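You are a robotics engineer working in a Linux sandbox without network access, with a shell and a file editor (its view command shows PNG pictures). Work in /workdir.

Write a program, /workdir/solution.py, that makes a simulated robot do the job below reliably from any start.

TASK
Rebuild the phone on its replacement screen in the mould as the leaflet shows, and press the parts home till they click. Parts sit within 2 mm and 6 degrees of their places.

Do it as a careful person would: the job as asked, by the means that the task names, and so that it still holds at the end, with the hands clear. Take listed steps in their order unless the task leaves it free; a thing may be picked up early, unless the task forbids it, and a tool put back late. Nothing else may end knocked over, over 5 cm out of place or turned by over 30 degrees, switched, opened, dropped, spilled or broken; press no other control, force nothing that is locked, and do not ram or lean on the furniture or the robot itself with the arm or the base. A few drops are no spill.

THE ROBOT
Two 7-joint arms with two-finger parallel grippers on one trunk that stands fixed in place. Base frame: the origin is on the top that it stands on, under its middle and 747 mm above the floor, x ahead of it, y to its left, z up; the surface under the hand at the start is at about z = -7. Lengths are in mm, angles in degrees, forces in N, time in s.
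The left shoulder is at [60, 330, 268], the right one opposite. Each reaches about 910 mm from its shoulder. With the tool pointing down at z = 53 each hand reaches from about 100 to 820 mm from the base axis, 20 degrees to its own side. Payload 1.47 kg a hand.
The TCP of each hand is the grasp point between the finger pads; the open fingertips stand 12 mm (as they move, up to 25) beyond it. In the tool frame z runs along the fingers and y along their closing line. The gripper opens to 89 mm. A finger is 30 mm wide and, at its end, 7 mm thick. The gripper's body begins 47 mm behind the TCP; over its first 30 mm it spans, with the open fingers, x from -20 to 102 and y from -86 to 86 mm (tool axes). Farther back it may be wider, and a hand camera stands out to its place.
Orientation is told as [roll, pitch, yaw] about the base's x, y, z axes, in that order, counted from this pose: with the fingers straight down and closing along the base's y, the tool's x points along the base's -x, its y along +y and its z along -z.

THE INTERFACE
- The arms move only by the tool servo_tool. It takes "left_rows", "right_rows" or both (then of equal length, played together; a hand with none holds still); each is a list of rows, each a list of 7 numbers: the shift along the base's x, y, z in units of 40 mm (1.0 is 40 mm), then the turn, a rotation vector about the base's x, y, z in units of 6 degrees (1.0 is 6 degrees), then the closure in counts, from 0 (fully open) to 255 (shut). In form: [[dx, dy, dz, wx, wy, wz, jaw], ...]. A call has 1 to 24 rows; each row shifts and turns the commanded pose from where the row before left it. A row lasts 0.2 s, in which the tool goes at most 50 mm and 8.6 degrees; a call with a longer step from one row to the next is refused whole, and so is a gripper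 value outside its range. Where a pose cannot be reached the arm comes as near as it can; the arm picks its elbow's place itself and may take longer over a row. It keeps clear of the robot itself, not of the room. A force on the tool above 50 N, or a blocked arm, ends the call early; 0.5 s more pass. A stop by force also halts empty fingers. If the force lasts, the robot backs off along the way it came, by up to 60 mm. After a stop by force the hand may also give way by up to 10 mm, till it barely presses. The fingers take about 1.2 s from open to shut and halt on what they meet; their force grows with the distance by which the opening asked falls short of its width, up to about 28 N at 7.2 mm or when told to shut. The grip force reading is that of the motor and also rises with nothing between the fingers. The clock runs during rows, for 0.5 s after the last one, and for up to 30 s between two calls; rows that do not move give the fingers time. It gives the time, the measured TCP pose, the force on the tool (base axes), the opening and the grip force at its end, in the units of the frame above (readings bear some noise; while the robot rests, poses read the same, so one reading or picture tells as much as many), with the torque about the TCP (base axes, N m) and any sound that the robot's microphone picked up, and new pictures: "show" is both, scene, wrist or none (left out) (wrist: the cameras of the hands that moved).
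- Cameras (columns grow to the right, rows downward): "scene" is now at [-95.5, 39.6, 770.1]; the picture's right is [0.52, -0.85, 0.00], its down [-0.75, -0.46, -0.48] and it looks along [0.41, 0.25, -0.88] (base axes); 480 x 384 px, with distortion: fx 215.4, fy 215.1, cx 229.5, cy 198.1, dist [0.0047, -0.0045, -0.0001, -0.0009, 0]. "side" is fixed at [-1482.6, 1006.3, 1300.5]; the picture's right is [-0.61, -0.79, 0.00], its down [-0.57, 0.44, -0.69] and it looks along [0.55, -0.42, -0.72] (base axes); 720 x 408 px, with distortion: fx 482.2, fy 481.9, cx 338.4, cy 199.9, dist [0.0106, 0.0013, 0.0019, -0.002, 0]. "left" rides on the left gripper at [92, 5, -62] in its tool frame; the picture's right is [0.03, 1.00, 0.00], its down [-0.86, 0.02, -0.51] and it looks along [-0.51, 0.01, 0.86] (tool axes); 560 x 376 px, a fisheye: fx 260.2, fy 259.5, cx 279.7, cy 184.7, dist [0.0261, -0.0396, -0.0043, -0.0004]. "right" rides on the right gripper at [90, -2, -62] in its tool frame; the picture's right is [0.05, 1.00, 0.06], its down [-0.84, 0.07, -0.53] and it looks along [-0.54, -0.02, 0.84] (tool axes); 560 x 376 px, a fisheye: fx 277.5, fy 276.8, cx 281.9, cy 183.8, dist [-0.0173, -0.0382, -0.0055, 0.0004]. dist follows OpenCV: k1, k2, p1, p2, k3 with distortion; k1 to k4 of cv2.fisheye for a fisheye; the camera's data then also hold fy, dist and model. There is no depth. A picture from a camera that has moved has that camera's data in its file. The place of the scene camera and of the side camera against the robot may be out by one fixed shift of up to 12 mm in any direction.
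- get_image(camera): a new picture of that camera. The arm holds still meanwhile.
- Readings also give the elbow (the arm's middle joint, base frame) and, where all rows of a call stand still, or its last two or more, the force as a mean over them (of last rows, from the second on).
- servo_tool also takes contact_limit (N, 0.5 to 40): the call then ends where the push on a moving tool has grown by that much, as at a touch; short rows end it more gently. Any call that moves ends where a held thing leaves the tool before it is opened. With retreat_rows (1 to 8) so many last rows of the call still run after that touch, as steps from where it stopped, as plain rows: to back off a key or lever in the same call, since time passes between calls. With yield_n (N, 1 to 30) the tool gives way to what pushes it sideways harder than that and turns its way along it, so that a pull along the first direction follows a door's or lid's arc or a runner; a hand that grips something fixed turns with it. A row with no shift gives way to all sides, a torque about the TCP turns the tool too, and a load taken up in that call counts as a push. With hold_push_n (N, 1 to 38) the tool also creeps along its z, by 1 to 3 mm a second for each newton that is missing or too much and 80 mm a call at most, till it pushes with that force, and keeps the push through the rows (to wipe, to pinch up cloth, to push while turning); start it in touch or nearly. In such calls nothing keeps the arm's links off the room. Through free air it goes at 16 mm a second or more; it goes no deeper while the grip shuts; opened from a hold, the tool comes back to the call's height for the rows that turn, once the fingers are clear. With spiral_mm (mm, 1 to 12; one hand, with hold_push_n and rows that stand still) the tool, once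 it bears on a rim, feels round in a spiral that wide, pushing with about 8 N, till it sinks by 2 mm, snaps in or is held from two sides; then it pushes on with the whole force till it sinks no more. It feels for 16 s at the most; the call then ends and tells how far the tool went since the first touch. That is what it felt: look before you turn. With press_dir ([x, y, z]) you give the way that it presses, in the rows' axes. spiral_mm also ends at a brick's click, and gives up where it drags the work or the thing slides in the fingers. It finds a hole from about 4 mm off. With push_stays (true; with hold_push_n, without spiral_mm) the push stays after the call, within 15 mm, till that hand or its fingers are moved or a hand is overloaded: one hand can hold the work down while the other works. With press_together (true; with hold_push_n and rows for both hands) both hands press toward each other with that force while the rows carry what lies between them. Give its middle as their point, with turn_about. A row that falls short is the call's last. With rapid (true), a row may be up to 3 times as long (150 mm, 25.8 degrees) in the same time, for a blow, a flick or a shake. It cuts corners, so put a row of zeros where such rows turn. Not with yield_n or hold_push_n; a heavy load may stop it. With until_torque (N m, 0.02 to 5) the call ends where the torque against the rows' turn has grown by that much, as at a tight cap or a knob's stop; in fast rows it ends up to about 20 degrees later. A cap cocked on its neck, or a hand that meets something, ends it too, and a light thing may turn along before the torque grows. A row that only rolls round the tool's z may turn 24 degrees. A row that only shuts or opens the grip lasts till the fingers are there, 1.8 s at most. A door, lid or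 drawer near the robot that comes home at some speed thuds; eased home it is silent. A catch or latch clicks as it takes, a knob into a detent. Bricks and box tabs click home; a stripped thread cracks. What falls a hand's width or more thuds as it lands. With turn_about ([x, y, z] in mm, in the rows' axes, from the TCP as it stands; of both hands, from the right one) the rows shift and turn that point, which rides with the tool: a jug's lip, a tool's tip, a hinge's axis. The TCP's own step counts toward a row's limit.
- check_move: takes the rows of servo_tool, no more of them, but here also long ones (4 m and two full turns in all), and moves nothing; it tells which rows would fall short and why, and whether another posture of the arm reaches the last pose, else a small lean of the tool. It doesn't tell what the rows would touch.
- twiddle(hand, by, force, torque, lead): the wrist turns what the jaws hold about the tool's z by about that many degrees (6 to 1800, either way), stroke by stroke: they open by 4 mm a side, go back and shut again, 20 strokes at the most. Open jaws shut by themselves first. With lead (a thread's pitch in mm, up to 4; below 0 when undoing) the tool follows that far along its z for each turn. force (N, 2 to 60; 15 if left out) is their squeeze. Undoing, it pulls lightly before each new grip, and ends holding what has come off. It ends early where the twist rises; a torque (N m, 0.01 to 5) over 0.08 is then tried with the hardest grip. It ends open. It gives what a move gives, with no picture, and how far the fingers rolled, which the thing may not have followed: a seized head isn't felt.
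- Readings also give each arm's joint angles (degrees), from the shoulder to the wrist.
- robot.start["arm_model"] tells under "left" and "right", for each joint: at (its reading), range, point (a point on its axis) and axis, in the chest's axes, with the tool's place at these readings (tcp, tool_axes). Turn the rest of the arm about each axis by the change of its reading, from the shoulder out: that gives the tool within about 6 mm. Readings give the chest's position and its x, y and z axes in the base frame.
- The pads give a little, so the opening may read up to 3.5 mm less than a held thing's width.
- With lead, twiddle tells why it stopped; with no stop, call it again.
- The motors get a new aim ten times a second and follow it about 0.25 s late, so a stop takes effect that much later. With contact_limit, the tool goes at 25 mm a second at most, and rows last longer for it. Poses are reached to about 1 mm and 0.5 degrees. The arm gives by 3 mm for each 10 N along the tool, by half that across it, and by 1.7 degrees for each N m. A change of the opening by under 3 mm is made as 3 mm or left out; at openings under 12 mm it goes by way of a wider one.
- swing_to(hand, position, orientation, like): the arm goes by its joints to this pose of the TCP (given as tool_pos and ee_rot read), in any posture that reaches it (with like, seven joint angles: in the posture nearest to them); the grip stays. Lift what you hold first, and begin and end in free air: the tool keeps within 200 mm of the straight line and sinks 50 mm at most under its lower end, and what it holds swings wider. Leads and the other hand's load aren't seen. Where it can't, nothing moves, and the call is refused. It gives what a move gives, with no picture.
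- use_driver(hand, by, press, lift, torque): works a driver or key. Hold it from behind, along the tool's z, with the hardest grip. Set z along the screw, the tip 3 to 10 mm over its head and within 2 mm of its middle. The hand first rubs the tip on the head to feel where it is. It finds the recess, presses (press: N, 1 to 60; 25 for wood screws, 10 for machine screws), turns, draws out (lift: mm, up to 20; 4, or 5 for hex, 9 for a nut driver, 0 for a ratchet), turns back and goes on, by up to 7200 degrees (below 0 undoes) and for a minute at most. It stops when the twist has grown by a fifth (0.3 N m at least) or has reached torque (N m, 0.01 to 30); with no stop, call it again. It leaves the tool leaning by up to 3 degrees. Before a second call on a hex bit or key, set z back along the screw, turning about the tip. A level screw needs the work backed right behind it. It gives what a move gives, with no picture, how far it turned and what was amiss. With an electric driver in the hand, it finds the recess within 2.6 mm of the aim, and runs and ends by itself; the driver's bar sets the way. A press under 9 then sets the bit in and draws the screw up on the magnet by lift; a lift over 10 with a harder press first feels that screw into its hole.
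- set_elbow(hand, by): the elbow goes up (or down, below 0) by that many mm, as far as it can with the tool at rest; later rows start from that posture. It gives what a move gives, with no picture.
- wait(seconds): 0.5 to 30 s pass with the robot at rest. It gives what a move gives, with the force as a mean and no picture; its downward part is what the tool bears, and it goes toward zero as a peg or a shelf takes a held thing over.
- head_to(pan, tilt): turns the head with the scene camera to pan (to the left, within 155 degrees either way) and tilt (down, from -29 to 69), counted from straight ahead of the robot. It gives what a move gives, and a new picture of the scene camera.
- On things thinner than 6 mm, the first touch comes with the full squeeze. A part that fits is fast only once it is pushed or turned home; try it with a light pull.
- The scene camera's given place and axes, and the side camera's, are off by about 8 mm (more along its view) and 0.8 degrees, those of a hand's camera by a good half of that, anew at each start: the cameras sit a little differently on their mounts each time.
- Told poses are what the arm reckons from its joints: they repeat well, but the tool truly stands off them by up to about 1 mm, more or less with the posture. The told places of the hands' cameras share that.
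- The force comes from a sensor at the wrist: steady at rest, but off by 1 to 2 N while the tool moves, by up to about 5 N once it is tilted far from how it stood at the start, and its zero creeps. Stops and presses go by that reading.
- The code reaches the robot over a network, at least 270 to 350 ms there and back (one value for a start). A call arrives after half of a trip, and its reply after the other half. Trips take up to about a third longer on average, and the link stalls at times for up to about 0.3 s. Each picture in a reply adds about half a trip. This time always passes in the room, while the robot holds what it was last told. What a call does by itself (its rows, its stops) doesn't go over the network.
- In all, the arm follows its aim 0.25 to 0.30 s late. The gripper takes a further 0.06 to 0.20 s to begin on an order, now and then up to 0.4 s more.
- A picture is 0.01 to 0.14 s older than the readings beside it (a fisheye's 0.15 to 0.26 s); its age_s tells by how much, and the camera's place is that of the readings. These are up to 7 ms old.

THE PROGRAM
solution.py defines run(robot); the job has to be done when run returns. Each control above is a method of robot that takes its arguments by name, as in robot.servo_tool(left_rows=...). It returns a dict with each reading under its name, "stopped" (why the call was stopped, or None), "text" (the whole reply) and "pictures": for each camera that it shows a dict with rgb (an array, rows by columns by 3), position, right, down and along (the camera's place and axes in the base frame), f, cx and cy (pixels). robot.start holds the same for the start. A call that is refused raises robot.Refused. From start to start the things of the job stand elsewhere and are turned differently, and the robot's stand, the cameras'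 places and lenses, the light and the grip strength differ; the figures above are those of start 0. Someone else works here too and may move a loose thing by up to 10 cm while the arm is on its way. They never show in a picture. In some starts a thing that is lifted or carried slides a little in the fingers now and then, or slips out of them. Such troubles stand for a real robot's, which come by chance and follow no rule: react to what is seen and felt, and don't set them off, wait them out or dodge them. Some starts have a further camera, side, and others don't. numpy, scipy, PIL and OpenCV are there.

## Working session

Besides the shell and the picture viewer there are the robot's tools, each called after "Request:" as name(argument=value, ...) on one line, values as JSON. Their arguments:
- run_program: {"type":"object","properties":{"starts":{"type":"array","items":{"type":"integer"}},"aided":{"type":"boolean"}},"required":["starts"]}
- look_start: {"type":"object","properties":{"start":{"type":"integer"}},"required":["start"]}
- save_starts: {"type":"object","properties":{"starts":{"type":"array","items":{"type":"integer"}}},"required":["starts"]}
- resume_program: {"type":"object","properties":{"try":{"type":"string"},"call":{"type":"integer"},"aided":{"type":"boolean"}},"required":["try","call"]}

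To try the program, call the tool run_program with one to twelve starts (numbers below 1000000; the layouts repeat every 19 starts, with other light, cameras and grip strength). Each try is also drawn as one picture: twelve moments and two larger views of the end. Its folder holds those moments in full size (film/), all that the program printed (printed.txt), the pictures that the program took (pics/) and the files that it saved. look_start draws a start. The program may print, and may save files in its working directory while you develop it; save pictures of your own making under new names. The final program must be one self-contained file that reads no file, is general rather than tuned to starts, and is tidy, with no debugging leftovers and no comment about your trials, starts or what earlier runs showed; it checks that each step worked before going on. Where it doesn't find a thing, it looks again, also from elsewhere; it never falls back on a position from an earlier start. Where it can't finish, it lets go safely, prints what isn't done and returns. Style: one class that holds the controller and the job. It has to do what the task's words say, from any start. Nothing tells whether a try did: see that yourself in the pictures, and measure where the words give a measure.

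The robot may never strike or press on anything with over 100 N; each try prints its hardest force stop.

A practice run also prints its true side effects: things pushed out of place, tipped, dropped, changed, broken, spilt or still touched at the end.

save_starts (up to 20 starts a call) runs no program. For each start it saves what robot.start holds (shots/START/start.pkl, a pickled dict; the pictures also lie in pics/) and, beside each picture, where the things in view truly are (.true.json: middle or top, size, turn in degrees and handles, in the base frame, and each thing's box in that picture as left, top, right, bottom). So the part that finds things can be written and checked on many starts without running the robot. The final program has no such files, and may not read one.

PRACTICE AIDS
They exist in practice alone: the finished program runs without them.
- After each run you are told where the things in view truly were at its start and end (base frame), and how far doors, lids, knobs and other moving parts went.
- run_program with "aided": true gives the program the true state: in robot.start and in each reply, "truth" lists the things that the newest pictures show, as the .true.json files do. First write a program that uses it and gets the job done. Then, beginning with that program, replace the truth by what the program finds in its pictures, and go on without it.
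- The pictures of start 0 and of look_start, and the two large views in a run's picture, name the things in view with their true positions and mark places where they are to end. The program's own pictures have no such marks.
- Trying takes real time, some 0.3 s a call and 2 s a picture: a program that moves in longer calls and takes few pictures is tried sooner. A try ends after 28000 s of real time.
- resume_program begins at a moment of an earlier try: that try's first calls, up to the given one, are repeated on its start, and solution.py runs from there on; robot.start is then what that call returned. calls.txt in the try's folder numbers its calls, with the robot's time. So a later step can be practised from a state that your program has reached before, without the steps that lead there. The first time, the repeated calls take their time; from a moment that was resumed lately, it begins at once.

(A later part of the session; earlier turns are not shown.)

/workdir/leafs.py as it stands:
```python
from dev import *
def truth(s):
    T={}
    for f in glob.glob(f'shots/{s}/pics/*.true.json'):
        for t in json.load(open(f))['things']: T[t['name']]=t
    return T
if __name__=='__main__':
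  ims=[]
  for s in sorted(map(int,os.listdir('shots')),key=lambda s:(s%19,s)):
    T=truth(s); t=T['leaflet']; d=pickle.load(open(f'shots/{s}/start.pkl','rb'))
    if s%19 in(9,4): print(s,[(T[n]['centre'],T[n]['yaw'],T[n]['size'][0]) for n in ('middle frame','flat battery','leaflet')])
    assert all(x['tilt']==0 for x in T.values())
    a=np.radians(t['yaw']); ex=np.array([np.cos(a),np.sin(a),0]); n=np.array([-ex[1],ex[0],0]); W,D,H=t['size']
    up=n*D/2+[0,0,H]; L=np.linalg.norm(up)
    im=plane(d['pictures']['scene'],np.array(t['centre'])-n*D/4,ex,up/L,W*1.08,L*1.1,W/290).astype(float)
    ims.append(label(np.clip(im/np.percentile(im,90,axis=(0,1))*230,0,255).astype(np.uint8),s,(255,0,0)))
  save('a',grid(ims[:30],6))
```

```bash
cd /workdir && cat src/p6_job.py | head -c 29500
```

```text
    # ---- Planning a grip ----

    def fingertips(self, tool, opening, slack=0.0):
        """Points on the ends of both fingers, and within some slack round them."""
        reach, z = FINGER_WIDTH / 2 + slack / 4, -self.tip_length(opening)
        tip = lattice((-reach, opening / 2 + 0.3, z), (reach, opening / 2 + FINGER_END + slack, z), (21, 9, 1))
        return carry(tool, np.r_[tip, tip * (1, -1, 1)])

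    def overlap(self, points, model, pose):
        """How far each of some points would have to rise to be clear of a thing."""
        local = carry(np.linalg.inv(pose), points)[:, None] / self.scale
        low, high = model.boxes[:, 0], model.boxes[:, 1]
        over = ((local[..., :2] > low[:, :2]) & (local[..., :2] < high[:, :2])).all(-1)
        return np.max((high[:, 2] - local[..., 2]) * over, axis=1, initial=0.0) * self.scale

    def clutter(self, hand, name, points):
        """How far each of some points near a part would have to rise to be clear of all other things.

        The dark trays and their pale pedestals are read from the last close pictures.
        """
        place, pad = self.places[name], self.mould[hand][2, 3]
        things = [(self.model(other), pose) for other, pose in self.places.items()
                  if other != name and apart(pose[:3, 3], place[:3, 3]) < 130]
        things += [self.backdrop(hand, place)] if self.backdrop(hand, place) else []
        rises = [np.zeros(len(points))] + [self.overlap(points, *thing) for thing in things]
        if self.fallen(hand, name):
            at_stand = np.any([(np.abs(carry(np.linalg.inv(stand), points)[:, :2])
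                                < self.model(other).corners.max(0)[:2] + 4).all(1)
                               for other, stand in self.stands.items()], axis=0)
            for level, darkest, palest, where in ((TRAY, 25, 90, True), (PEDESTAL, 78, 255, at_stand)):
                grid = at_height(points[:, :2], pad + level)[None]
                seen = np.concatenate([self.sample(shot, grid, 2)[0] for shot in self.close_shots])
                grey = (np.ptp(seen, axis=-1) < 15) & (darkest < seen[..., 1]) & (seen[..., 1] < palest)
                rises.append((pad + level - points[:, 2]) * (grey.all(0) & where))
        return np.max(rises, axis=0)

    def fallen(self, hand, name):
        """Tells whether a part lies anywhere but level on a pedestal."""
        place = self.places[name]
        return tilt_of(place) > 6 or not -5 < place[2, 3] - self.mould[hand][2, 3] - PEDESTAL < 3

    def lies_thin(self, hand, name):
        """Tells whether a board lies flat on the ground, too low for the pads."""
        return "board" in name and self.fallen(hand, name) and tilt_of(self.places[name]) < 4

    def floor_under(self, name):
        return carry(self.places[name], self.model(name).corners * self.scale)[:, 2].min()

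    def release_pose(self, hand, name, grip, width):
        """The lowest pose that holds a part over its seat and touches nothing, and the part's fall from there.

        Where the hand has to lean, the part's low edge is set over its place and the rest falls flat.
        """
        seat, corners = self.seat(hand, name), self.model(name).corners * self.scale
        tool = self.leaned_in_reach(hand, seat @ grip)
        gaps = carry(tool @ np.linalg.inv(grip), corners) - carry(seat, corners)
        gaps = gaps[corners[:, 2] == 0]
        tool[:3, 3] -= gaps[gaps[:, 2].argmin()]
        lift = self.overlap(self.fingertips(tool, width, 2.5), *self.backdrop(hand, seat)).max()
        return raised(tool, lift), lift + np.ptp(gaps[:, 2]) / 2

    def grip_pose(self, name, grip, flip, shift, pitch, roll, pinch):
        """The tool's pose in a part's axes for one of its grips, leaned so that both pads still hold it.

        In a pinch the low corners of the fingertips hold it instead.
        """
        yaw, x, y, width, depth = grip
        tips = pose_at((x * self.scale, y * self.scale, -depth), yaw + flip)
        if shift:
            tips = tips @ pose_at((shift + np.linalg.inv(tips)[0, 3], 0, 0))
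        if pitch:
            way = np.sign(pitch)
            span = way * carry(np.linalg.inv(tips), self.model(name).corners * self.scale)[:, 0]
            sink = min(np.ptp(span), 12) / 2 * np.tan(np.radians(abs(pitch)))
            corner = (way * min(span.max() + 1, FINGER_WIDTH / 2), 0, -sink)
            if pinch:
                corner = (way * (span.mean() + 2), 0, depth)
            tips = tips @ pose_at(corner, axes=turn([0, pitch, 0])) @ pose_at((-way * FINGER_WIDTH / 2, 0, 0))
        sink = width / 2 * np.tan(np.radians(abs(roll)))
        return moved(tips, (0, 0, -sink, roll, 0, 0)) @ pose_at((0, 0, self.tip_length(width * self.scale)))

    def ways(self, hand, name):
        """The ways in which a hand can take a part to its seat, the best first."""
        place, seat, fallen = self.places[name], self.seat(hand, name), self.fallen(hand, name)
        parking = self.parking(OTHER[hand], [place[:3, 3], seat[:3, 3]])[0]
        leans = sorted(product(range(-24, 25, 3), range(-9, 10, 3)), key=lambda lean: abs(lean[0]) + 2 * abs(lean[1]))
        styles = [(shift, False) for shift in (0, -9, 9, -13, 13)[:1 + 4 * fallen]] + [(0, True)] * self.lies_thin(hand, name)
        found = []
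        for (rank, grip), flip, (shift, pinch) in product(enumerate(GRIPS[name]), (0, 180), styles):
            width, least = grip[3] * self.scale, np.inf
            for pitch, roll in leans:
                effort = abs(pitch) / 12 + abs(roll) * (0.1 + width / 200)
                if effort + np.hypot(pitch, roll) / 5 > least + 1 or (pinch and (abs(pitch) < 12 or roll)):
                    continue
                hold, put = self.grip_pose(name, grip, flip, shift, pitch, roll, pinch), None
                for spin in range(0, 360, max(SYMMETRY.get(name, 360), 30)):
                    take = place @ pose_at((0, 0, 0), spin) @ hold
                    if self.strain(hand, take) == np.inf:
                        continue
                    if put is None:
                        put, fall = self.release_pose(hand, name, hold, width)
                    ease = effort + self.strain(hand, take) + self.strain(hand, put)
                    least = min(least, ease)
                    if ease < min(least + 3, np.inf):
                        keys = [(name, rank, (yaw_of(take) + 15) % 180 // 30), (name, rank, hand, flip, shift, spin)]
                        risk = self.risk(hand, name, grip, take) + 6 * (self.lies_thin(hand, name) and not pinch)
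                        cost = ease + risk + fall / 2 + abs(shift) / 15 + 1.5 * sum(map(self.tried.count, keys))
                        found.append(SimpleNamespace(cost=cost + parking, risk=risk,
                                                     note=(rank, flip, shift, spin, pitch, roll, round(float(fall), 1), round(tilt_of(put))),  # DEV
                                                     keys=keys, grip=hold, take=take, put=put, width=width))
        return sorted(found, key=lambda way: way.cost)

    def risk(self, hand, name, grip, take):
        """What speaks against a grip: that the fingers are held up, or that they would ride over a thin edge."""
        width, depth = grip[3:]
        thickness = self.model(name).corners[:, 2].max()
        tips = self.fingertips(take, width * self.scale, 5.0)
        held_up = np.sort(self.clutter(hand, name, tips))[-4]
        if not self.fallen(hand, name):
            return 3 * min(held_up, 4) + (grip != GRIPS[name][0]) * (4 if width < 20 and thickness < 2.5 else 1)
        held_up = max(held_up - 1, self.floor_under(name) - tips[:, 2].min())
        bite = thickness + depth - max(held_up, 0)
        return 3 * np.clip(min(thickness, 3) - bite, 0, 4) + width / 25 * (bite < 2.6) + 4 * (bite < 0.6)

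    def over(self, hand, tool, opening, height, load=((0, 0, 0),)):
        """A pose shifted up or down till the fingertips, and the corners of a load, are a height over the pad."""
        points = np.r_[self.fingertips(tool, opening), carry(tool, load)]
        return raised(tool, self.mould[hand][2, 3] + height - points[:, 2].min())

    def choose_way(self, hand, name):
        """The best way to take a part that the arm says it can go, if there is one."""
        for way in self.ways(hand, name)[:16]:
            start, end = (self.over(hand, pose, way.width, CARRY) for pose in (way.take, way.put))
            there, back = self.route(hand, start, 0), self.route(hand, end, 0, start)
            poses = there[::len(there) // 8 + 1] + [start, way.take, start] + back[::len(back) // 10 + 1] + [end, way.put]
            reply = self.robot.check_move(**{hand + "_rows": self.rows_to(hand, poses)})
            if "would fall short" not in reply["text"]:
                print("  way", hand, way.note, round(way.cost, 1), "risk", round(way.risk, 1), "r", round(self.polar(hand, way.take[:3, 3])[0]), round(self.polar(hand, way.put[:3, 3])[0]))  # DEV
                return way
            print("  no way", way.note, len(poses), reply["text"][:200])  # DEV
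            self.tried.append(way.keys[1])
        return None

    def resting_poses(self, hand, name, place):
        """The ways in which the shut fingers can rest on the top of a part and on nothing else, the best first."""
        yaw, x, y = PRESSES.get(name, (0, 0, 0))
        model, found, pitch = self.model(name), [], 0 if self.at_seat(self.working, name) else 18
        top = carry(place, np.r_[model.boxes[0].mean(0)[:2], model.corners[:, 2].max()] * self.scale)
        for quarter in range(4):
            middle = carry(place, (x * self.scale, y * self.scale, 0)) if quarter % 2 == 0 else top
            pose = moved(pose_at(middle, yaw_of(place) + yaw + 90 * quarter), (0, 0, 0, 0, pitch, 0))
            for _ in range(3):
                pose = self.leaned_in_reach(hand, pose, 7.0)
                tips = self.fingertips(pose, 0)
                lowest = tips[tips[:, 2] < tips[:, 2].min() + 0.3].mean(0)
                pose[:3, 3] += (top - lowest) * ((1, 1, 1) if tilt_of(pose) > 1.5 else (0, 0, 1))
            key = (name, "rest", hand, quarter)
            rubbing = self.clutter(hand, name, self.fingertips(pose, 0, 0.5)).max()
            cost = self.strain(hand, pose) + 3 * min(rubbing, 4) + quarter % 2 + 3 * self.tried.count(key)
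            found.append(SimpleNamespace(pose=pose, cost=cost, key=key))
        return sorted(found, key=lambda way: way.cost)

    def open_ground(self, hand, name):
        """A pose near a hemmed-in part to which it can be slid, with more room for the fingers."""
        place, corners = levelled(self.places[name]), self.model(name).corners * self.scale
        floor = raised(place, self.floor_under(name) + 2 - place[2, 3])
        body, room = (carry(floor, lattice(corners.min(0) - margin, corners.max(0) + margin, (15, 15, 1)) * (1, 1, 0))
                      for margin in (0, 14))
        options = []
        for bearing, distance in product(range(0, 360, 30), (10, 17, 25)):
            step = turn([0, 0, bearing]) @ (distance, 0, 0)
            goal, key = pose_at(step) @ place, (name, "slide", bearing // 60)
            blocked = [np.mean(self.clutter(hand, name, points) > 0) for points in (body + step / 2, body + step, room + step)]
            cost = (np.dot(blocked, (20, 20, 10)) + distance / 50 + 2 * self.tried.count(key)
                    + apart(goal[:3, 3], self.seat(hand, name)[:3, 3]) / 50
                    + apart(goal[:3, 3], self.wrist_room(hand, goal[:3, 3])) / 10)
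            options.append((cost, key, goal))
        _, key, goal = min(options, key=lambda option: option[0])
        self.tried.append(key)
        return goal

    # ---- Handling a part ----

    def offset(self, hand, name):
        """How a part lies against its seat: a shift and a rotation vector in the seat's axes."""
        step = np.linalg.inv(self.seat(hand, name)) @ self.places[name]
        yaw = yaw_of(step)
        return between(np.eye(4), step @ pose_at((0, 0, 0), wrap(yaw, SYMMETRY.get(name, 360)) - yaw))

    def at_seat(self, hand, name):
        """Tells whether a part lies so near its seat that it can be slid home."""
        offset, slack = self.offset(hand, name), 4 if name in POCKETED else 7
        return (not self.upturned[name] and np.hypot(*offset[:2]) < slack
                and max(abs(offset[5]), np.hypot(*offset[3:5])) < 25)

    def lying(self, hand, name):
        """The pose of a part; at its seat, that one of its like poses which is nearest to the seat's."""
        return moved(self.seat(hand, name), self.offset(hand, name)) if self.at_seat(hand, name) else self.places[name]

    def pick(self, hand, name, way):
        """Takes a part up, and gives the tool's pose in the part's axes."""
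        place, fallen = way.take @ np.linalg.inv(way.grip), self.fallen(hand, name)
        opening = max(way.width + 8, 15.0)
        self.tried += way.keys
        self.jaws(hand, opening)
        above = self.over(hand, way.take, opening, HOVER if place[2, 3] < self.mould[hand][2, 3] else CARRY + 9)
        shot = self.look(hand, above)
        match = self.fit([shot], self.model(name), place, (0.5, 0.5, 0.01, 0.01, 0.01, 0.5), (2, 1),
                         self.backdrop(hand, place))
        print("  last look", round(match.likeness, 2), round(match.visible, 2), between(place, match.pose).round(2)[[0, 1, 5]], end=" ")  # DEV
        self.record("pre", name, [shot], guess=place, pose=match.pose, likeness=match.likeness)  # DEV
        if match.likeness < 0.3 or np.abs(between(place, match.pose)).max() > 2.5:
            raise RuntimeError(f"the {name} is no longer seen where it was")
        rest = self.force(hand)
        touched = self.feel(hand, raised(way.take, 7), 3.0) or self.feel(hand, raised(way.take, -1.5 * fallen))
        if touched and self.tool(hand)[2, 3] - way.take[2, 3] > 6:
            raise RuntimeError(f"something is in the way of the {name}")
        if touched and self.lies_thin(hand, name):
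            self.play(hand, [self.pushed(hand, self.tool(hand), 1.0)] * 2)
        # Fingers that shut at full speed ride up over a thin edge.
        for gap in (way.width + 1.3, way.width - 2.0) if way.width > 15 else (0,):
            self.jaws(hand, gap)
        slip, self.carried[name] = between(way.take, self.tool(hand)), True
        print("grip", touched, slip.round(2)[:3], round(way.width, 1), self.opening(hand), self.force(hand), end=" ")  # DEV
        lifted = raised(self.tool(hand), 6)
        if self.play(hand, self.line(self.aim[hand], lifted, 3.0) + [lifted] * 2) and self.force(hand)[2] > rest[2] - 1.8:
            self.jaws(hand, 0)
        print("lifted", self.opening(hand), (self.force(hand) - rest).round(1))  # DEV
        if self.jaw[hand] < 255 or self.force(hand)[2] < rest[2] - 1.8 or abs(self.opening(hand) - way.width) > 2.5:
            self.let_go(hand)
            raise RuntimeError(f"the fingers missed the {name}")
        return moved(way.grip, slip * (1, 0, 1, 0, 1, 0))

    def bring(self, hand, name, grip, width):
        """Carries a part low over the work till it hangs over its seat, and takes a picture of it there."""
        put, held = self.release_pose(hand, name, grip, width)[0], np.linalg.inv(grip)
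        load = carry(held, self.model(name).corners * self.scale)
        start, end, hover = (self.over(hand, pose, width, height, load)
                             for pose, height in ((self.aim[hand], CARRY), (put, CARRY), (put, HOVER)))
        poses = self.line(self.aim[hand], start, 6.0) + [start]
        poses += self.crossing(hand, start, end, self.wrist_now(hand), 25.0) + [end] + self.line(end, hover, 4.0)
        arrived = self.play(hand, poses + [hover] * 4, show="wrist")
        reached = np.argmin([apart(pose[:3, 3], self.tool(hand)[:3, 3]) for pose in poses])
        self.trails[name] = [(pose @ held)[:3, 3] for pose in poses[reached::-1]]
        self.tried, self.attempts, self.misses[name], self.last_seen[name] = [], 0, [], len(self.album)
        if not arrived or self.opening(hand) < width - 4:
            del self.places[name]
            raise RuntimeError(f"the {name} did not get to the mould")
        self.places[name] = self.tool(hand) @ held
        self.trim(hand)
        return self.shot(hand)

    def lay_in(self, hand, name, shot, width):
        """Measures a held part and its seat in one picture, lowers the part and lets go of it."""
        guess = self.places[name]
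        self.measure_phone(hand, [self.without(shot, name, guess)])
        shot.dimmest = 0.3
        along = np.abs(guess[:3, :3].T @ shot.tool[:3, :3])
        match = self.settle_fit([shot], name, guess, (*(along @ (2.0, 0.3, 0.3)), 0.7), self.backdrop(hand, guess),
                                tilt=(along @ (1.0, 6.0, 0.0))[:2])
        slid = np.abs(between(guess, match.pose)[:3]).max() > 0.9
        part = match.pose if match.likeness > (0.4 if slid else LIKE) else guess
        print("  held", round(match.likeness, 2), round(match.visible, 2), between(guess, match.pose).round(2), "phone", between(np.eye(4), self.phone).round(2)[[0, 1, 5]], end=" ")  # DEV
        self.record("held", name, [shot], guess=guess, pose=match.pose, likeness=match.likeness)  # DEV
        grip = np.linalg.inv(part) @ shot.tool
        put, fall = self.release_pose(hand, name, grip, width)
        goal = raised(put, 0.5)
        aim = goal.copy()
        for _ in range(5):
            touched = self.feel(hand, raised(aim, max(3.0, self.aim[hand][2, 3] - aim[2, 3])), 3.0) or self.feel(hand, aim, 1.5)
            error = self.tool(hand)[:2, 3] - goal[:2, 3]
            if touched or np.linalg.norm(error) < 0.3:
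                break
            aim[:2, 3] -= error / 2
        print("put", _, touched, (self.tool(hand) - goal)[:3, 3].round(2), "fall", round(fall, 1))  # DEV
        self.let_go(hand)
        self.places[name] = raised(self.seat(hand, name), 1.0)

    def let_go(self, hand):
        """Opens the fingers just enough to free what they hold, and lifts them clear."""
        self.jaws(hand, max(self.opening(hand) + 7, 14.0))
        self.lift_clear(hand)

    def lift_clear(self, hand):
        above = self.over(hand, self.aim[hand], self.opening(hand), CARRY + 9)
        if above[2, 3] > self.aim[hand][2, 3]:
            self.play(hand, self.line(self.aim[hand], above, 6.0))

    def pushed(self, hand, pose, depth):
        """A pose aimed into the work, and a little toward the shoulder, as a loaded arm creeps outward."""
        inward = unit(self.shoulder(hand) - pose[:2, 3])
        return pose_at(np.r_[0.3 * inward, -1] * depth) @ pose

    def touch_top(self, hand, name, place):
        """Sets the shut fingers on a part, and gives the force that they read in free air."""
        way = self.resting_poses(hand, name, place)[0]
        self.tried.append(way.key)
        self.jaws(hand, 0)
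        self.travel(hand, self.over(hand, way.pose, 0, CARRY + 2))
        rest = self.force(hand)
        if not (self.feel(hand, raised(way.pose, 6), 3.0) or self.feel(hand, raised(way.pose, -6))):
            raise RuntimeError(f"the fingers do not feel the {name}")
        self.spot = way.pose  # DEV
        print("  touch", way.key[2:], round(tilt_of(way.pose)), round(way.cost, 1), round(self.tool(hand)[2, 3] - way.pose[2, 3], 2), end=" ")  # DEV
        if self.tool(hand)[2, 3] - way.pose[2, 3] > 5 + tilt_of(place) / 4:
            raise RuntimeError(f"something is in the way of the {name}")
        self.tried.pop()
        return rest

    def slide(self, hand, name, goal, beyond=0.0):
        """Slides a part to a pose, with the fingers resting on its top and going on by some way beyond."""
        place = self.lying(hand, name)
        self.touch_top(hand, name, place)
        start = self.tool(hand)
        end = self.pushed(hand, levelled(goal) @ np.linalg.inv(levelled(place)) @ start, 1.5)
        end[:3, 3] = *(end[:2, 3] + beyond * unit(goal[:2, 3] - place[:2, 3])), start[2, 3]
        self.play(hand, [start] * 3 + self.line(start, end, 1.5) + [end] * 2, hold_push_n=SLIDE_PRESS)
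        print("slid", between(start, end).round(1)[[0, 1, 5]], between(start, self.tool(hand)).round(1)[[0, 1, 2, 5]], self.force(hand))  # DEV
        self.aim[hand] = raised(self.tool(hand), -2)
        self.lift_clear(hand)
        self.aim[hand] = self.tool(hand)
        self.places[name] = goal.copy()

    def press(self, hand, name, limit):
        """Presses a part straight down, harder step by step, till it clicks or the force is at a limit."""
        rest = self.touch_top(hand, name, self.seat(hand, name))
        touch = self.tool(hand)
        for _ in range(16):
            push = self.force(hand) - rest
            if self.clicked or push[2] > limit:
                break
            step = float(np.clip((limit + 2 - push[2]) / 2.6, 1.0, 2.0))
            if not self.play(hand, [pose_at((*0.15 * push[:2], 0)) @ self.pushed(hand, self.aim[hand], step)] * 2):
                break
        print("pressed", (self.force(hand) - rest).round(), (self.tool(hand) - self.spot)[:3, 3].round(2), self.clicked)  # DEV
        self.play(hand, self.line(self.aim[hand], raised(touch, 2), 3.0))
        self.lift_clear(hand)

    def recover(self, hand):
        """Sets down whatever a hand still holds, and lifts the hand clear."""
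        if self.jaw[hand] == 255 and self.opening(hand) > 3:
            if self.force(hand)[2] < 4:
                self.feel(hand, self.over(hand, self.aim[hand], self.opening(hand), MAT), 2.0)
            self.let_go(hand)
        self.lift_clear(hand)

    # ---- The job ----

    def hand_for(self, name):
        """The hand that is best placed for the next thing to do with a part."""
        def cost(hand):
            if self.at_seat(self.working, name):
                effort = self.resting_poses(hand, name, self.seat(hand, name))[0].cost
            else:
                effort = min((way.cost for way in self.ways(hand, name)), default=np.inf)
            return effort + 1.5 * (hand != self.working), self.polar(hand, self.places[name][:3, 3])[0]
        return min(HANDS, key=cost)

    def fetch(self, hand, name):
        """Lays a part in its seat or, where the fingers cannot get round it, slides it into the open first."""
        self.clicked, self.attempts = False, self.attempts + 1
        if self.attempts % 6 == 0:
            self.misses[name].append(self.places.pop(name)[:3, 3])
            return "looked"
        way = self.choose_way(hand, name)
        if self.fallen(hand, name) and (not way or way.risk > 8 or self.attempts % 6 == 3):
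            self.slide(hand, name, self.open_ground(hand, name))
            self.tried = [key for key in self.tried if key[1] == "slide"]
            return "slid"
        if not way:
            raise RuntimeError(f"the {hand} hand cannot take the {name} to its seat")
        grip = self.pick(hand, name, way)
        self.lay_in(hand, name, self.bring(hand, name, grip, way.width), way.width)
        return "laid in"

    def advance(self, name, steps):
        """Looks at a part and does the next thing that it needs after some steps. Gives the name of that step."""
        if name not in self.places:
            self.look_round(name)
        hand = self.hand_for(name)
        if steps == ["none"]:
            self.overview(*self.on_table(self.places[name][:3, 3])[:2] * 0.55, hand)
        if not self.locate(hand, name):
            return "looked"
        if not self.at_seat(hand, name):
            return self.fetch(hand, name)
        offset = self.offset(hand, name)
        print("  offset", offset.round(2), "phone", between(np.eye(4), self.phone).round(2)[[0, 1, 5]])  # DEV
        shift = np.hypot(*offset[:2]) + abs(np.radians(offset[5])) * np.abs(self.model(name).corners).max() / 2
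        flat = offset[2] < (1.0 if name in UNCLIPPED else 2.3) and np.hypot(*offset[3:5]) < 5
        presses = steps[-2:].count("pressed") * (steps[-1] == "pressed")
        if self.clicked or (presses and name in UNCLIPPED and flat and shift < 1.3):
            return "home"
        if set(steps[-7:]) <= {"nudged", "pressed", "failed"}:
            return self.fetch(hand, name)
        if shift > (1.1, 0.6, 0.0)[presses] or abs(offset[5]) > 5:
            beyond = 0.3 + 1.5 * (name in POCKETED and not flat) + 0.7 * steps[-3:].count("nudged")
            self.slide(hand, name, raised(self.seat(hand, name), 1.0), beyond)
            return "nudged"
        self.press(hand, name, LIGHT_PRESS if name in UNCLIPPED else FULL_PRESS)
        return "pressed"

    def install(self, name, last_step="none"):
        """Works on one part till it is heard to click, or seen to lie flat, in its place."""
        steps, self.clicked, self.tried, self.attempts = [last_step], False, [], 0
        print("==", name, self.reading["clock"])  # DEV
        while steps[-1] != "home":
            if len(steps) > 16:
                raise RuntimeError(f"the {name} would not go home")
            try:
                steps.append(self.advance(name, steps))
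            except RuntimeError as setback:
                print(f"Trying again: {setback}.")
                self.recover(self.working)
                steps.append("failed")
        self.seated.append(name)
        del self.places[name]

    def check_loose_parts(self):
        """Sees that the small parts without a clip still lie in their pockets."""
        for name in sorted(set(UNCLIPPED) & set(POCKETED)):
            self.seated.remove(name)
            self.places[name] = self.seat(self.working, name)
            self.install(name, "pressed")

    def build(self):
        try:
            for hand in HANDS:
                self.park(hand)
            self.find_mould()
            for hand in sorted(HANDS, key=lambda hand: abs(self.polar(hand, self.mould[hand][:3, 3])[0] - 450)):
                self.calibrate(hand)
                if np.allclose(self.mount[OTHER[hand]], np.eye(4)):
                    self.mould[OTHER[hand]], self.scales[OTHER[hand]] = self.mould[hand].copy(), self.scale
            self.survey()
            for name in ORDER[:-1]:
                self.install(name)
            self.check_loose_parts()
            self.install(ORDER[-1])
        except (RuntimeError, LookupError, self.robot.Refused) as setback:
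            print(f"Stopped: {setback}. Not done: {', '.join(name for name in ORDER if name not in self.seated)}.")
            if self.mould:
                self.recover(self.working)
        self.park(self.working)
        print("END", self.reading["clock"], len(self.seated))  # DEV


def run(robot):
    np.set_printoptions(suppress=True, linewidth=200, legacy="1.25")  # DEV
    import builtins; log = open("log.txt", "w", buffering=1)  # DEV
    def tee(*a, **k): builtins.print(*a, **k, file=log); str(a[0]).startswith(("Trying", "Stopped", "!!!", "END")) and builtins.print(*a)  # DEV
    globals()["print"] = tee  # DEV
    PhoneBuilder(robot).build()
```

```bash
cd /workdir && cat src/p3_vision.py
```

```text
    # ---- Cameras ----

    def make_shot(self, camera, picture, tool=None, opening=0.0):
        """A picture with all that is needed to measure in it."""
        axes = np.array([picture["right"], picture["down"], picture["along"]], float).T
        told = pose_at(picture["position"], axes=Rotation.from_matrix(axes).as_matrix())
        shot = SimpleNamespace(camera=camera, lens=picture, told=told, tool=tool, opening=opening, dimmest=0.6,
                               rgb=np.asarray(picture["rgb"], np.float32) / self.gain[camera], blurred={})
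        shot.clear = self.clear_pixels(shot)
        return shot

    def eye(self, shot):
        return shot.told @ self.mount[shot.camera]

    def project(self, shot, points):
        """The pixels at which points of the base frame show."""
        eye, lens = self.eye(shot), shot.lens
        x, y, z = np.moveaxis((points - eye[:3, 3]) @ eye[:3, :3], -1, 0)
        k = lens["dist"]
        if lens["model"] == "fisheye":
            r = np.hypot(x, y) + 1e-9
            angle = np.arctan2(r, z)
            a2 = np.minimum(angle, 1.2) ** 2
            gain = angle * (1 + a2 * (k[0] + a2 * (k[1] + a2 * (k[2] + a2 * k[3])))) / r
            u, v = gain * x, gain * y
        else:
            x, y = x / np.maximum(z, 1.0), y / np.maximum(z, 1.0)
            r2 = np.minimum(x * x + y * y, 4.0)
            gain = 1 + r2 * (k[0] + r2 * (k[1] + r2 * k[4]))
            u = gain * x + 2 * k[2] * x * y + k[3] * (r2 + 2 * x * x)
            v = gain * y + 2 * k[3] * x * y + k[2] * (r2 + 2 * y * y)
        return np.stack([lens["f"] * u + lens["cx"], lens["fy"] * v + lens["cy"]], -1)

    def clear_pixels(self, shot):
        """1 where a picture shows the room, 0 where it shows the gripper or the rim of the lens."""
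        clear = np.zeros(shot.rgb.shape[:2], np.uint8)
        clear[2:-2, 2:-2] = 1
        if shot.tool is None:
            return clear
        rows, columns = np.indices(clear.shape)
        clear[np.hypot(columns - shot.lens["cx"], rows - shot.lens["cy"]) > 0.475 * clear.shape[1]] = 0
        slack = 7.0 if np.allclose(self.mount[shot.camera], np.eye(4)) else 0.8
        tip, half = -self.tip_length(shot.opening), shot.opening / 2
        boxes = [(20, -60, 60, 44, 60)]
        for reach, thick, low, high in ((15, 7, 0, 12), (15, 13, 12, 30), (19, 32, 30, 70)):
            boxes += [(reach, half, half + thick, tip + low, tip + high),
                      (reach, -half - thick, -half, tip + low, tip + high)]
        for reach, y0, y1, z0, z1 in boxes:
            self.blank(clear, shot, shot.tool, np.array([-reach, y0, z0]) - slack, np.array([reach, y1, z1]) + slack)
        return clear

    def blank(self, clear, shot, pose, low, high):
        """Takes the pixels that show a box out of the clear view."""
        pixels = self.project(shot, carry(pose, lattice(low, high, (5, 5, 2))))
        cv2.fillConvexPoly(clear, cv2.convexHull(np.rint(pixels).astype(np.int32)), 0)

    def without(self, shot, name, pose, margin=1.5):
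        """A picture less what a part hides in it."""
        rest = SimpleNamespace(**{**vars(shot), "clear": shot.clear.copy()})
        corners = self.model(name).corners * self.scale
        self.blank(rest.clear, shot, pose, corners.min(0) - margin, corners.max(0) + margin)
        return rest

    @staticmethod
    def tip_length(opening):
        """How far the fingertips stand beyond the TCP; they swing on links 55 mm long."""
        return float(np.sqrt(55.0 ** 2 - (opening / 2 - 8.9) ** 2)) - 30.0

    def sample(self, shot, points, coarse=1):
        """The colours that a picture shows at a grid of points, and where they are in clear view."""
        if coarse not in shot.blurred:
            shot.blurred[coarse] = blur(shot.rgb, 0.7 * coarse) if coarse > 1 else shot.rgb
        pixels = self.project(shot, points).astype(np.float32)
        colours = cv2.remap(shot.blurred[coarse], pixels, None, cv2.INTER_LINEAR, borderMode=cv2.BORDER_REPLICATE)
        return colours, cv2.remap(shot.clear, pixels, None, cv2.INTER_NEAREST).astype(np.float32)

    # ---- Drawn models ----

    def model(self, *names):
        """The convex slabs that draw one thing, or several as they sit together in the mould."""
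        key = (names, self.upturned.get(names[0]))
        if key in self.models:
            return self.models[key]
        slabs, paints = [], []
        for name in names:
            shift, shapes = SEATS[name] if len(names) > 1 else (0, 0, 0), SHAPES[name]
            if self.upturned.get(name):
                top = shapes[-1][6]
                shapes = [(*plan, top - z1, top - z0, radius) for *plan, z0, z1, radius in shapes if z1 > z0]
            for colour, x0, x1, y0, y1, z0, z1, radius, *wall in shapes:
                pieces = [outline(x0, x1, y0, y1, radius)]
                if wall:
                    outer, w = pieces[0], wall[0]
                    inner = outline(x0 + w, x1 - w, y0 + w, y1 - w, radius - w)
                    pieces = [np.array([outer[k - 1], outer[k], inner[k], inner[k - 1]]) for k in range(len(outer))]
                if (name, colour) not in paints:
                    paints.append((name, colour))
                levels = np.linspace(z0, z1, int((z1 - z0) / 3) + 2)
                slabs += [SimpleNamespace(corners=np.r_[at_height(piece, high), at_height(piece, low)] + shift,
                                          paint=paints.index((name, colour)), capped=high == z1, thick=high > low)
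                          for low, high in zip(levels, levels[1:]) for piece in pieces]
        slabs.sort(key=lambda slab: round(slab.corners[0, 2], 3))
        corners = np.concatenate([slab.corners for slab in slabs])
        face = np.median([slab.corners[0, 2] for slab in slabs if slab.capped])
        colours = np.array([np.multiply(COLOURS[colour], shade) for _, colour in paints for shade in (1, 0.45)])
        boxes = np.array([(slab.corners.min(0), slab.corners.max(0)) for slab in slabs if slab.capped])
        self.models[key] = SimpleNamespace(slabs=slabs, corners=corners, face=face, colours=colours.astype(np.float32),
                                           boxes=boxes, vivid=2.0 if key[1] else VIVID.get(names[0], 2.0),
                                           glare=GLOSSY.get(names[0], 999), finest=1 + (names[0] in GLOSSY))
        return self.models[key]

    @staticmethod
    def paint(canvas, model, pixels, first=1):
        """Draws the numbers of a model's paints, from the lowest slab up, given the pixels of its corners."""
        pixels = np.rint(np.clip(pixels, -4000, 8000) * 16).astype(np.int32)
        start = 0
        for slab in model.slabs:
            corners = pixels[start:start + len(slab.corners)]
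            start += len(corners)
            if slab.thick:
                cv2.fillConvexPoly(canvas, cv2.convexHull(corners), first + 2 * slab.paint + 1, cv2.LINE_8, 4)
            if slab.capped:
                cv2.fillConvexPoly(canvas, corners[:len(corners) // 2], first + 2 * slab.paint, cv2.LINE_8, 4)

    def compare(self, shot, model, pose, coarse=1, backdrop=None):
        """Draws a model where the picture should show it, and tells how it would have to move to match.

        Gives the normal equations of a shift, a turn and a growth (in percent) of the model, and its
        likeness to the picture. A backdrop is a further (model, pose) that lies under it and stays put.
        """
        eye, coarse = self.eye(shot)[:3, 3], max(coarse, model.finest)
        along = unit(pose[:3, 3] - eye)
        right = unit(pose[:3, 0] - along * (along @ pose[:3, 0]))
        axes = np.array([right, np.cross(along, right), along]).T
        focal, fine = shot.lens["f"] / coarse, 4

        def flatten(points):
            local = (points - eye) @ axes
            return focal * local[..., :2] / np.maximum(local[..., 2:], 20.0)

        corners = flatten(carry(pose, model.corners * self.scale))
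        origin = np.floor(np.maximum(corners.min(0), -1.2 * focal)) - 8
        width, height = (np.minimum(corners.max(0), 1.2 * focal) + 9 - origin).astype(int)
        columns, rows = np.meshgrid(np.arange(width) + origin[0], np.arange(height) + origin[1])
        rays = np.dstack([columns, rows, np.full_like(rows, focal)]) @ axes.T
        seen, clear = self.sample(shot, eye + rays, coarse)

        canvas = np.zeros((height * fine, width * fine), np.uint8)
        colours = model.colours
        if backdrop:
            behind = flatten(carry(backdrop[1], backdrop[0].corners * self.scale))
            self.paint(canvas, backdrop[0], (behind - origin + 0.5) * fine - 0.5, 1 + len(colours))
            colours = np.r_[colours, backdrop[0].colours]
        self.paint(canvas, model, (corners - origin + 0.5) * fine - 0.5)
        seen, colours = matte(seen, model.glare), matte(colours, model.glare)
        used = np.flatnonzero(np.bincount(canvas[::2, ::2].ravel())[1:])
        shares = np.dstack([blur(cv2.resize(cv2.compare(canvas, int(k) + 1, cv2.CMP_EQ), (width, height),
                                            interpolation=cv2.INTER_AREA).astype(np.float32) / 255, 0.95)
                            for k in used])
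        mine = used < len(model.colours)
        own = shares[..., mine].sum(-1)
        weight = clear * (own > 0.03)
        result = SimpleNamespace(normal=np.zeros((7, 7)), pull=np.zeros(7), likeness=0.0, gain=np.ones(3),
                                 off_colour=1.0, visible=float((own * clear).sum() / (own.sum() + 1e-6)))
        if (own * clear).sum() < 12:
            return result

        bare = np.clip(1 - shares.sum(-1), 0, 1)
        outside = clear * (bare > 0.97) + np.float32(1e-5)
        room, square = (blur(image * outside[..., None], 2.0) / blur(outside, 2.0)[..., None]
                        for image in (seen, seen ** 2))
        clutter = np.abs(square - room ** 2).mean(-1) * blur(bare, 2.0)
        room *= bare[..., None]
        table = (shares * clear[..., None]).reshape(-1, len(used))
        moments, sums = table.T @ table, table.T @ (seen - room).reshape(-1, 3)
        nominal = colours[used]
        result.gain = (nominal * sums).sum(0) / (nominal * (moments @ nominal)).sum(0)
        nominal = nominal * np.clip(result.gain.mean(), shot.dimmest, 1.6)
        fitted = np.linalg.solve(moments + 3 * np.eye(len(used)), sums + 3 * nominal).astype(np.float32)
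        drawn = shares @ fitted + room
        light = blur((seen * drawn).sum(-1) * clear + 1, 6.0) / blur((drawn * drawn).sum(-1) * clear + 1, 6.0)
        drawn *= light[..., None]

        def detail(image):
            smooth = blur(image * clear[..., None], 3.5) / (blur(clear, 3.5)[..., None] + 1e-4)
            return (image - smooth)[weight > 0]

        ground = (seen * (clear * (1 - own))[..., None]).sum((0, 1)) / ((clear * (1 - own)).sum() + 1e-3)
        alone = shares[..., mine] @ nominal[mine] + (1 - own)[..., None] * ground
        real, expected, pattern = (detail(tones(blur(image, 0.7), model.vivid))
                                   for image in (seen, shares @ nominal + room, alone))
        found = pattern + real - expected
        result.likeness = float(agreement((found * pattern).sum(), (found ** 2).sum(), (pattern ** 2).sum()))
        means = [np.average(tones(image, model.vivid), (0, 1), own ** 2 * clear)
                 for image in (seen, shares @ nominal + room)]
        result.off_colour = float(off_colour(*means, model.vivid))
        result.tint = (means[0] - means[1]) / (1, model.vivid, model.vivid)  # DEV
        result.seen, result.drawn, result.clear, result.fitted = seen, drawn, clear, (used, fitted, np.diag(moments))  # DEV

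        drawn, seen = contrasts(drawn, 1.0), contrasts(seen, 1.0)
        error = detail(drawn - seen)
        slopes = np.stack([detail(cv2.Sobel(drawn, -1, dx, 1 - dx, ksize=1) / 2) for dx in (1, 0)], -1)
        strength = (slopes ** 2).sum((1, 2))
        misfit = (error ** 2).sum(-1)
        noise = float((misfit * strength).sum() / (strength.sum() + 1e-6)) + 2.0
        result.cost = float(np.sqrt(misfit + 100).sum() - 10 * len(misfit))  # DEV
        result.error = (seen - drawn, flatten, origin, eye, axes, focal)  # DEV
        keep = strength > 0.15 * strength.mean()
        trust = 1 / (noise + 0.7 * misfit + 8 * clutter[weight > 0])[keep] / 20

        inverse = np.linalg.inv(pose)
        start, ways = carry(inverse, eye), rays[weight > 0][keep] @ pose[:3, :3]
        points = start + ways * ((model.face * self.scale - start[2]) / np.minimum(ways[:, 2], -1.0))[:, None]
        motions = [np.broadcast_to(axis, points.shape) for axis in np.eye(3)]
        motions += [np.cross(np.radians(axis), points) for axis in np.eye(3)] + [points / 100]
        here = flatten(carry(pose, points))
        flow = np.stack([(flatten(carry(pose, points + 0.01 * motion)) - here) * 100 for motion in motions], -1)
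        jacobian = (slopes[keep] @ flow).reshape(-1, 7)
        weighted = jacobian * np.repeat(trust, 3)[:, None]
        result.normal, result.pull = weighted.T @ jacobian, weighted.T @ error[keep].ravel()
        return result

    def fit(self, shots, model, guess, spread, levels=(3, 2, 1), backdrop=None, calibrate=False, resize=False,
            start=None):
        """The pose near a guess at which a model best matches some pictures.

        spread tells how far the guess may be off, along and about the model's axes. With calibrate the
        place of the camera on its hand is fitted as well, with resize the size of the phone.
        """
        pose, camera = (guess if start is None else start).copy(), shots[0].camera
        spreads = np.r_[spread, 3.0 if resize else 1e-4, MOUNT_SPREAD if calibrate else np.full(6, 1e-4)]
        wobble = np.diag(np.square(ARM_WOBBLE)) * (len(shots) > 1)
        for coarse in levels:
            for _ in range(8):
                normal = np.diag(spreads ** -2.0)
                offsets = np.r_[between(guess, pose), 100 * (self.scale - 1) * resize,
                                between(np.eye(4), self.mount[camera]) * calibrate]
                pull = -normal @ offsets
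                matches = [self.compare(shot, model, pose, coarse, backdrop) for shot in shots]
                for shot, match in zip(shots, matches):
                    seen_from = np.linalg.inv(self.eye(shot)) @ pose
                    link = np.eye(7, 13)
                    for k, nudge in enumerate(np.eye(6) * 0.01):
                        link[:6, 7 + k] = 100 * between(seen_from, moved(np.eye(4), -nudge) @ seen_from)
                    softened = np.linalg.inv(np.eye(7) + match.normal @ wobble)
                    normal += link.T @ softened @ match.normal @ link
                    pull += link.T @ softened @ match.pull
                step = np.linalg.solve(normal, pull)
                pose = moved(pose, step[:6])
                if resize:
                    self.scales[camera] *= 1 + step[6] / 100
                if calibrate:
                    self.mount[camera] = moved(self.mount[camera], step[7:])
                if np.abs(step).max() < 0.04 * coarse ** 2:
                    break
        visible = np.array([match.visible for match in matches])
        likeness = float(visible @ [match.likeness for match in matches] / (visible.sum() + 1e-6))
        credit = likeness * np.sqrt(visible.max()) - min(match.off_colour for match in matches)
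        return SimpleNamespace(pose=pose, likeness=likeness, visible=float(visible.max()), credit=credit,
                               matches=matches, doubt=np.sqrt(np.diag(np.linalg.inv(normal))[:6]),  # DEV
                               gain=np.median([match.gain for match in matches], axis=0))

    def search(self, shot, name, centre, radius, count=3, earlier=None):
        """Level poses, within a radius of a centre, at which a picture looks most like a thing.

        Places that have changed since an earlier picture get a bonus.
        """
        model = self.model(name)
        corners = model.corners[:, :2] * self.scale
        length = np.ptp(corners, axis=0).max()
        pixel = np.linalg.norm(self.eye(shot)[:3, 3] - centre) / shot.lens["f"]
        cell = max(length / 44, 0.8 * pixel, 0.7)
        half = np.ceil(np.abs(corners).max(0) / cell + (0 if name == "mould" else 2)).astype(int)
        canvas = np.zeros(4 * (2 * half[::-1] + 1), np.uint8)
        self.paint(canvas, model, (corners / cell + half + 0.5) * 4 - 0.5)

        reach = int(radius / cell)
        size = reach + int(np.hypot(*half)) + 1
        across = np.arange(-size, size + 1) * cell
        grid = np.dstack([*np.meshgrid(across, across), np.full((len(across),) * 2, model.face)]) + centre
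        seen, clear = self.sample(shot, grid, max(1, int(cell / pixel)))
        if not clear.any():
            return []
        then, known = self.sample(earlier or shot, grid, max(1, int(cell / pixel)))
        news = changes(seen, then) * clear * known
        colourfulness = np.ptp(seen[clear > 0], axis=-1)
        mat = np.median(seen[clear > 0][colourfulness >= np.percentile(colourfulness, 80)], axis=0)
        grounds = [COLOURS["rest"], mat, COLOURS["steel"]][:3 if length < 55 else 2]
        seen = tones(matte(np.where(clear[..., None] > 0, blur(seen, 0.6), grounds[1]), model.glare), model.vivid)
        palettes = [matte(np.r_[[ground], model.colours].astype(np.float32), model.glare) for ground in grounds]
        stamps = [tones(blur(cv2.resize(palette[canvas], tuple(2 * half + 1), interpolation=cv2.INTER_AREA),
                             float(np.hypot(0.6, pixel / cell))), model.vivid) for palette in palettes]
        rows, columns = np.indices((2 * reach + 1,) * 2) - reach
        beyond = np.hypot(rows, columns) > reach
        window, peaks = tuple(2 * half + 1), []
        for yaw in np.arange(0, SYMMETRY.get(name, 360), np.clip(300 * cell / length, 7.5, 22.5)):
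            axes = turn([0, 0, yaw])[:2, :2]
            warp = np.c_[axes, size - axes @ (reach + half)]
            view, fresh = (cv2.warpAffine(image, warp, tuple(2 * (reach + half) + 1), borderMode=cv2.BORDER_REPLICATE,
                                          flags=cv2.INTER_LINEAR | cv2.WARP_INVERSE_MAP) for image in (seen, news))
            mean, square, fresh = (cv2.blur(image, window)[half[1]:-half[1], half[0]:-half[0]]
                                   for image in (view, view ** 2, fresh))
            bonus = 0.3 * np.minimum(fresh / (0.08 if length < 20 else 0.3), 1)
            energy = np.abs(square - mean ** 2).sum(-1) * np.prod(window)
            for stamp in stamps:
                penalty = off_colour(mean, stamp.mean((0, 1)), model.vivid)
                stamp = stamp - stamp.mean((0, 1))
                score = agreement(cv2.matchTemplate(view, stamp, cv2.TM_CCORR), energy, float((stamp ** 2).sum()))
                score += bonus - penalty
                score[beyond] = 0
                top = (score == cv2.dilate(score, np.ones((9, 9)))) & (score > 0.3)
                for value, extra, column, row in sorted(zip(score[top], bonus[top], columns[top], rows[top]))[-count:]:
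                    pose = pose_at(centre + np.r_[axes @ (column, row) * cell, 0], yaw)
                    peaks.append(SimpleNamespace(pose=pose, score=float(value), bonus=float(extra)))
        found = []
        for peak in sorted(peaks, key=lambda peak: -peak.score):
            if len(found) < count and all(apart(peak.pose[:3, 3], other.pose[:3, 3]) > length / 3 for other in found):
                found.append(peak)
        return found
```

```bash
cd /workdir && cat lg.sh ed.py t6.py fin.py; ls; ls tries 2>/dev/null | tail -20
```

```text
#!/bin/bash
# lg.sh RUN [from-part] [to-part]   env W=width, N=max lines per part
f=$(ls -d /workdir/runs/$1)/log.txt
sed -E 's/ +\| [0-9.]+ (stopped: )?touch.*//; s/ +\| [0-9.]+ / |/; s/  +/ /g; s/\[ /[/g; s/ \]/]/g; s/off guess //; s/(^| |\[|-)0\./\1./g; s/locate [a-z ]*(l|r)(eft|ight)/L \1/; s/stopped in row [0-9]+ \([a-z]+ hand\): //; s/; the commanded.*//; s/ \(the readings.*//; s/Trying again/TA/; s/ phone \[[^]]*\]//; s/, /,/g; s/last look/ll/' $f | grep -v '^\s*$' | awk -v a="== $2" -v b="== $3" -v n=${N:-1000} 'BEGIN{p=(a=="== ")} /^==/{k=0} b!="== "&&index($0,b)==1{if(p)exit} a!="== "&&index($0,a)==1{p=1} p&&k++<n' | cut -c1-${W:-150}
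import glob
def _f(p): return glob.glob(f'/workdir/src/{p}_*.py')[0]
def sub(p,a,b,new):
    p=_f(p); s=open(p).read(); i=s.index(a); j=s.index(b,i) if b else len(s); open(p,'w').write(s[:i]+new+s[j:])
def rep(p,a,b):
    p=_f(p); s=open(p).read(); assert a in s,a; open(p,'w').write(s.replace(a,b))
from leafs import *
MM=pickle.load(open('moulds.pkl','rb'))
for s in map(int,sys.argv[1:]):
    T=truth(s); B=fake(s); B.mould={h:MM[s].copy() for h in S.HANDS}; B.scales={h:T['middle frame']['size'][0]/120 for h in S.HANDS}
    for h in S.HANDS: B.aim[h]=S.pose_at(B.around(h,300,0,470))
    B.places={k:S.pose_at([*T[n]['centre'][:2],MM[s][2,3]-7.2],T[n]['yaw']) for k,n in NAMES.items() if n in T}; B.stands=dict(B.places)
    o=[]; t=time.time()
    for n in S.ORDER:
        if n in B.places:
            h=B.hand_for(n); B.working=h; w=B.ways(h,n)
            if not w or any(w[0].note[k] for k in (0,4,5,7)): o.append('%s %s '%(n[:4],h[0])+('%.0f: g%d p%d r%d f%g t%d'%(w[0].cost,w[0].note[0],*w[0].note[4:]) if w else 'NONE'))
            B.places[n]=B.seat(h,n); B.fallen=lambda *a: False; h=B.hand_for(n); r=B.resting_poses(h,n,B.seat(h,n))[0]; del B.fallen
            if r.cost>1.5: o.append('[%s %s q%d c%.0f t%d]'%(n[:4],h[0],r.key[3],r.cost,S.tilt_of(r.pose)))
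            del B.places[n]
        B.seated.append(n)
    print(s,'%.0fs'%(time.time()-t),' | '.join(o).replace(' p0','').replace(' r0','').replace(' g0',''))
# last true pose of each part against its seat (frame truth as origin)
from dev import *
for pat in sys.argv[1:]:
  for d in sorted(glob.glob(f'/workdir/runs/{pat}*')):
    R=pickle.load(open(d+'/records.pkl','rb')); T={}
    for r in R:
        for t in r['truth'] or []: T[t['name']]=t
    M=R[-1]['mould']; k=R[-1]['scale']; f=T.get('middle frame'); o=[]
    if not f: continue
    for n,tn in NAMES.items():
        if tn in T:
            t=T[tn]; p=S.carry(np.linalg.inv(M),t['centre'])-np.array(S.SEATS[n])*k; y=S.wrap(t['yaw']-f['yaw'],S.SYMMETRY.get(n,360))
            o.append('%s%s(%.0f,%.0f,%.0f,%.0f%s)'%('!' if np.hypot(*p[:2])>2.5 or abs(y)>5 or t['tilt']>3 else '',n[:4],p[0],p[1],t['foot_top_z'][0]-M[2,3]-S.SEATS[n][2]*k,y,',t%d'%t['tilt'] if t['tilt'] else ''))
    print(d.split('/')[-1],' '.join(o).replace('-0','0'))
__pycache__
ba1.py
base.py
build.sh
cal9.pkl
cand1.pkl
cand2.5.pkl
d2.py
dev.py
drops.py
e.py
e1.py
e2.py
e3.py
e4.py
e5.py
e6.py
e7.py
e8.py
e9.py
e_clear.py
e_collect.py
e_drop.py
e_lab.py
ed.py
fin.py
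fits.pkl
gains.pkl
geo.py
kin.py
lab.py
lay.py
leafs.py
lg.sh
mk.sh
moulds.pkl
o1.txt
o2.txt
pics
rec.py
runs
rv.py
rw.py
sh.py
shots
solution.py
src
src_ctx3
src_ctx4
src_ctx6a
src_ctx7a
start0
summ.py
t1.py
t2.py
t3.py
t4.py
t5.py
t6.py
t7.py
t8.py
t9.py
tr.py
tz.py
u1.py
u10.py
u11.py
u12.py
u13.py
u14.py
u15.py
u16.py
u17.py
u18.py
u19.py
u2.py
u20.py
u21.py
u22.py
u23.py
u24.py
u25.py
u26.py
u27.py
u28.py
u29.py
u3.py
u30.py
u31.py
u32.py
u33.py
u34.py
u35.py
u4.py
u5.py
u6.py
u7.py
u8.py
u9.py
v
x0.py
x1.py
```

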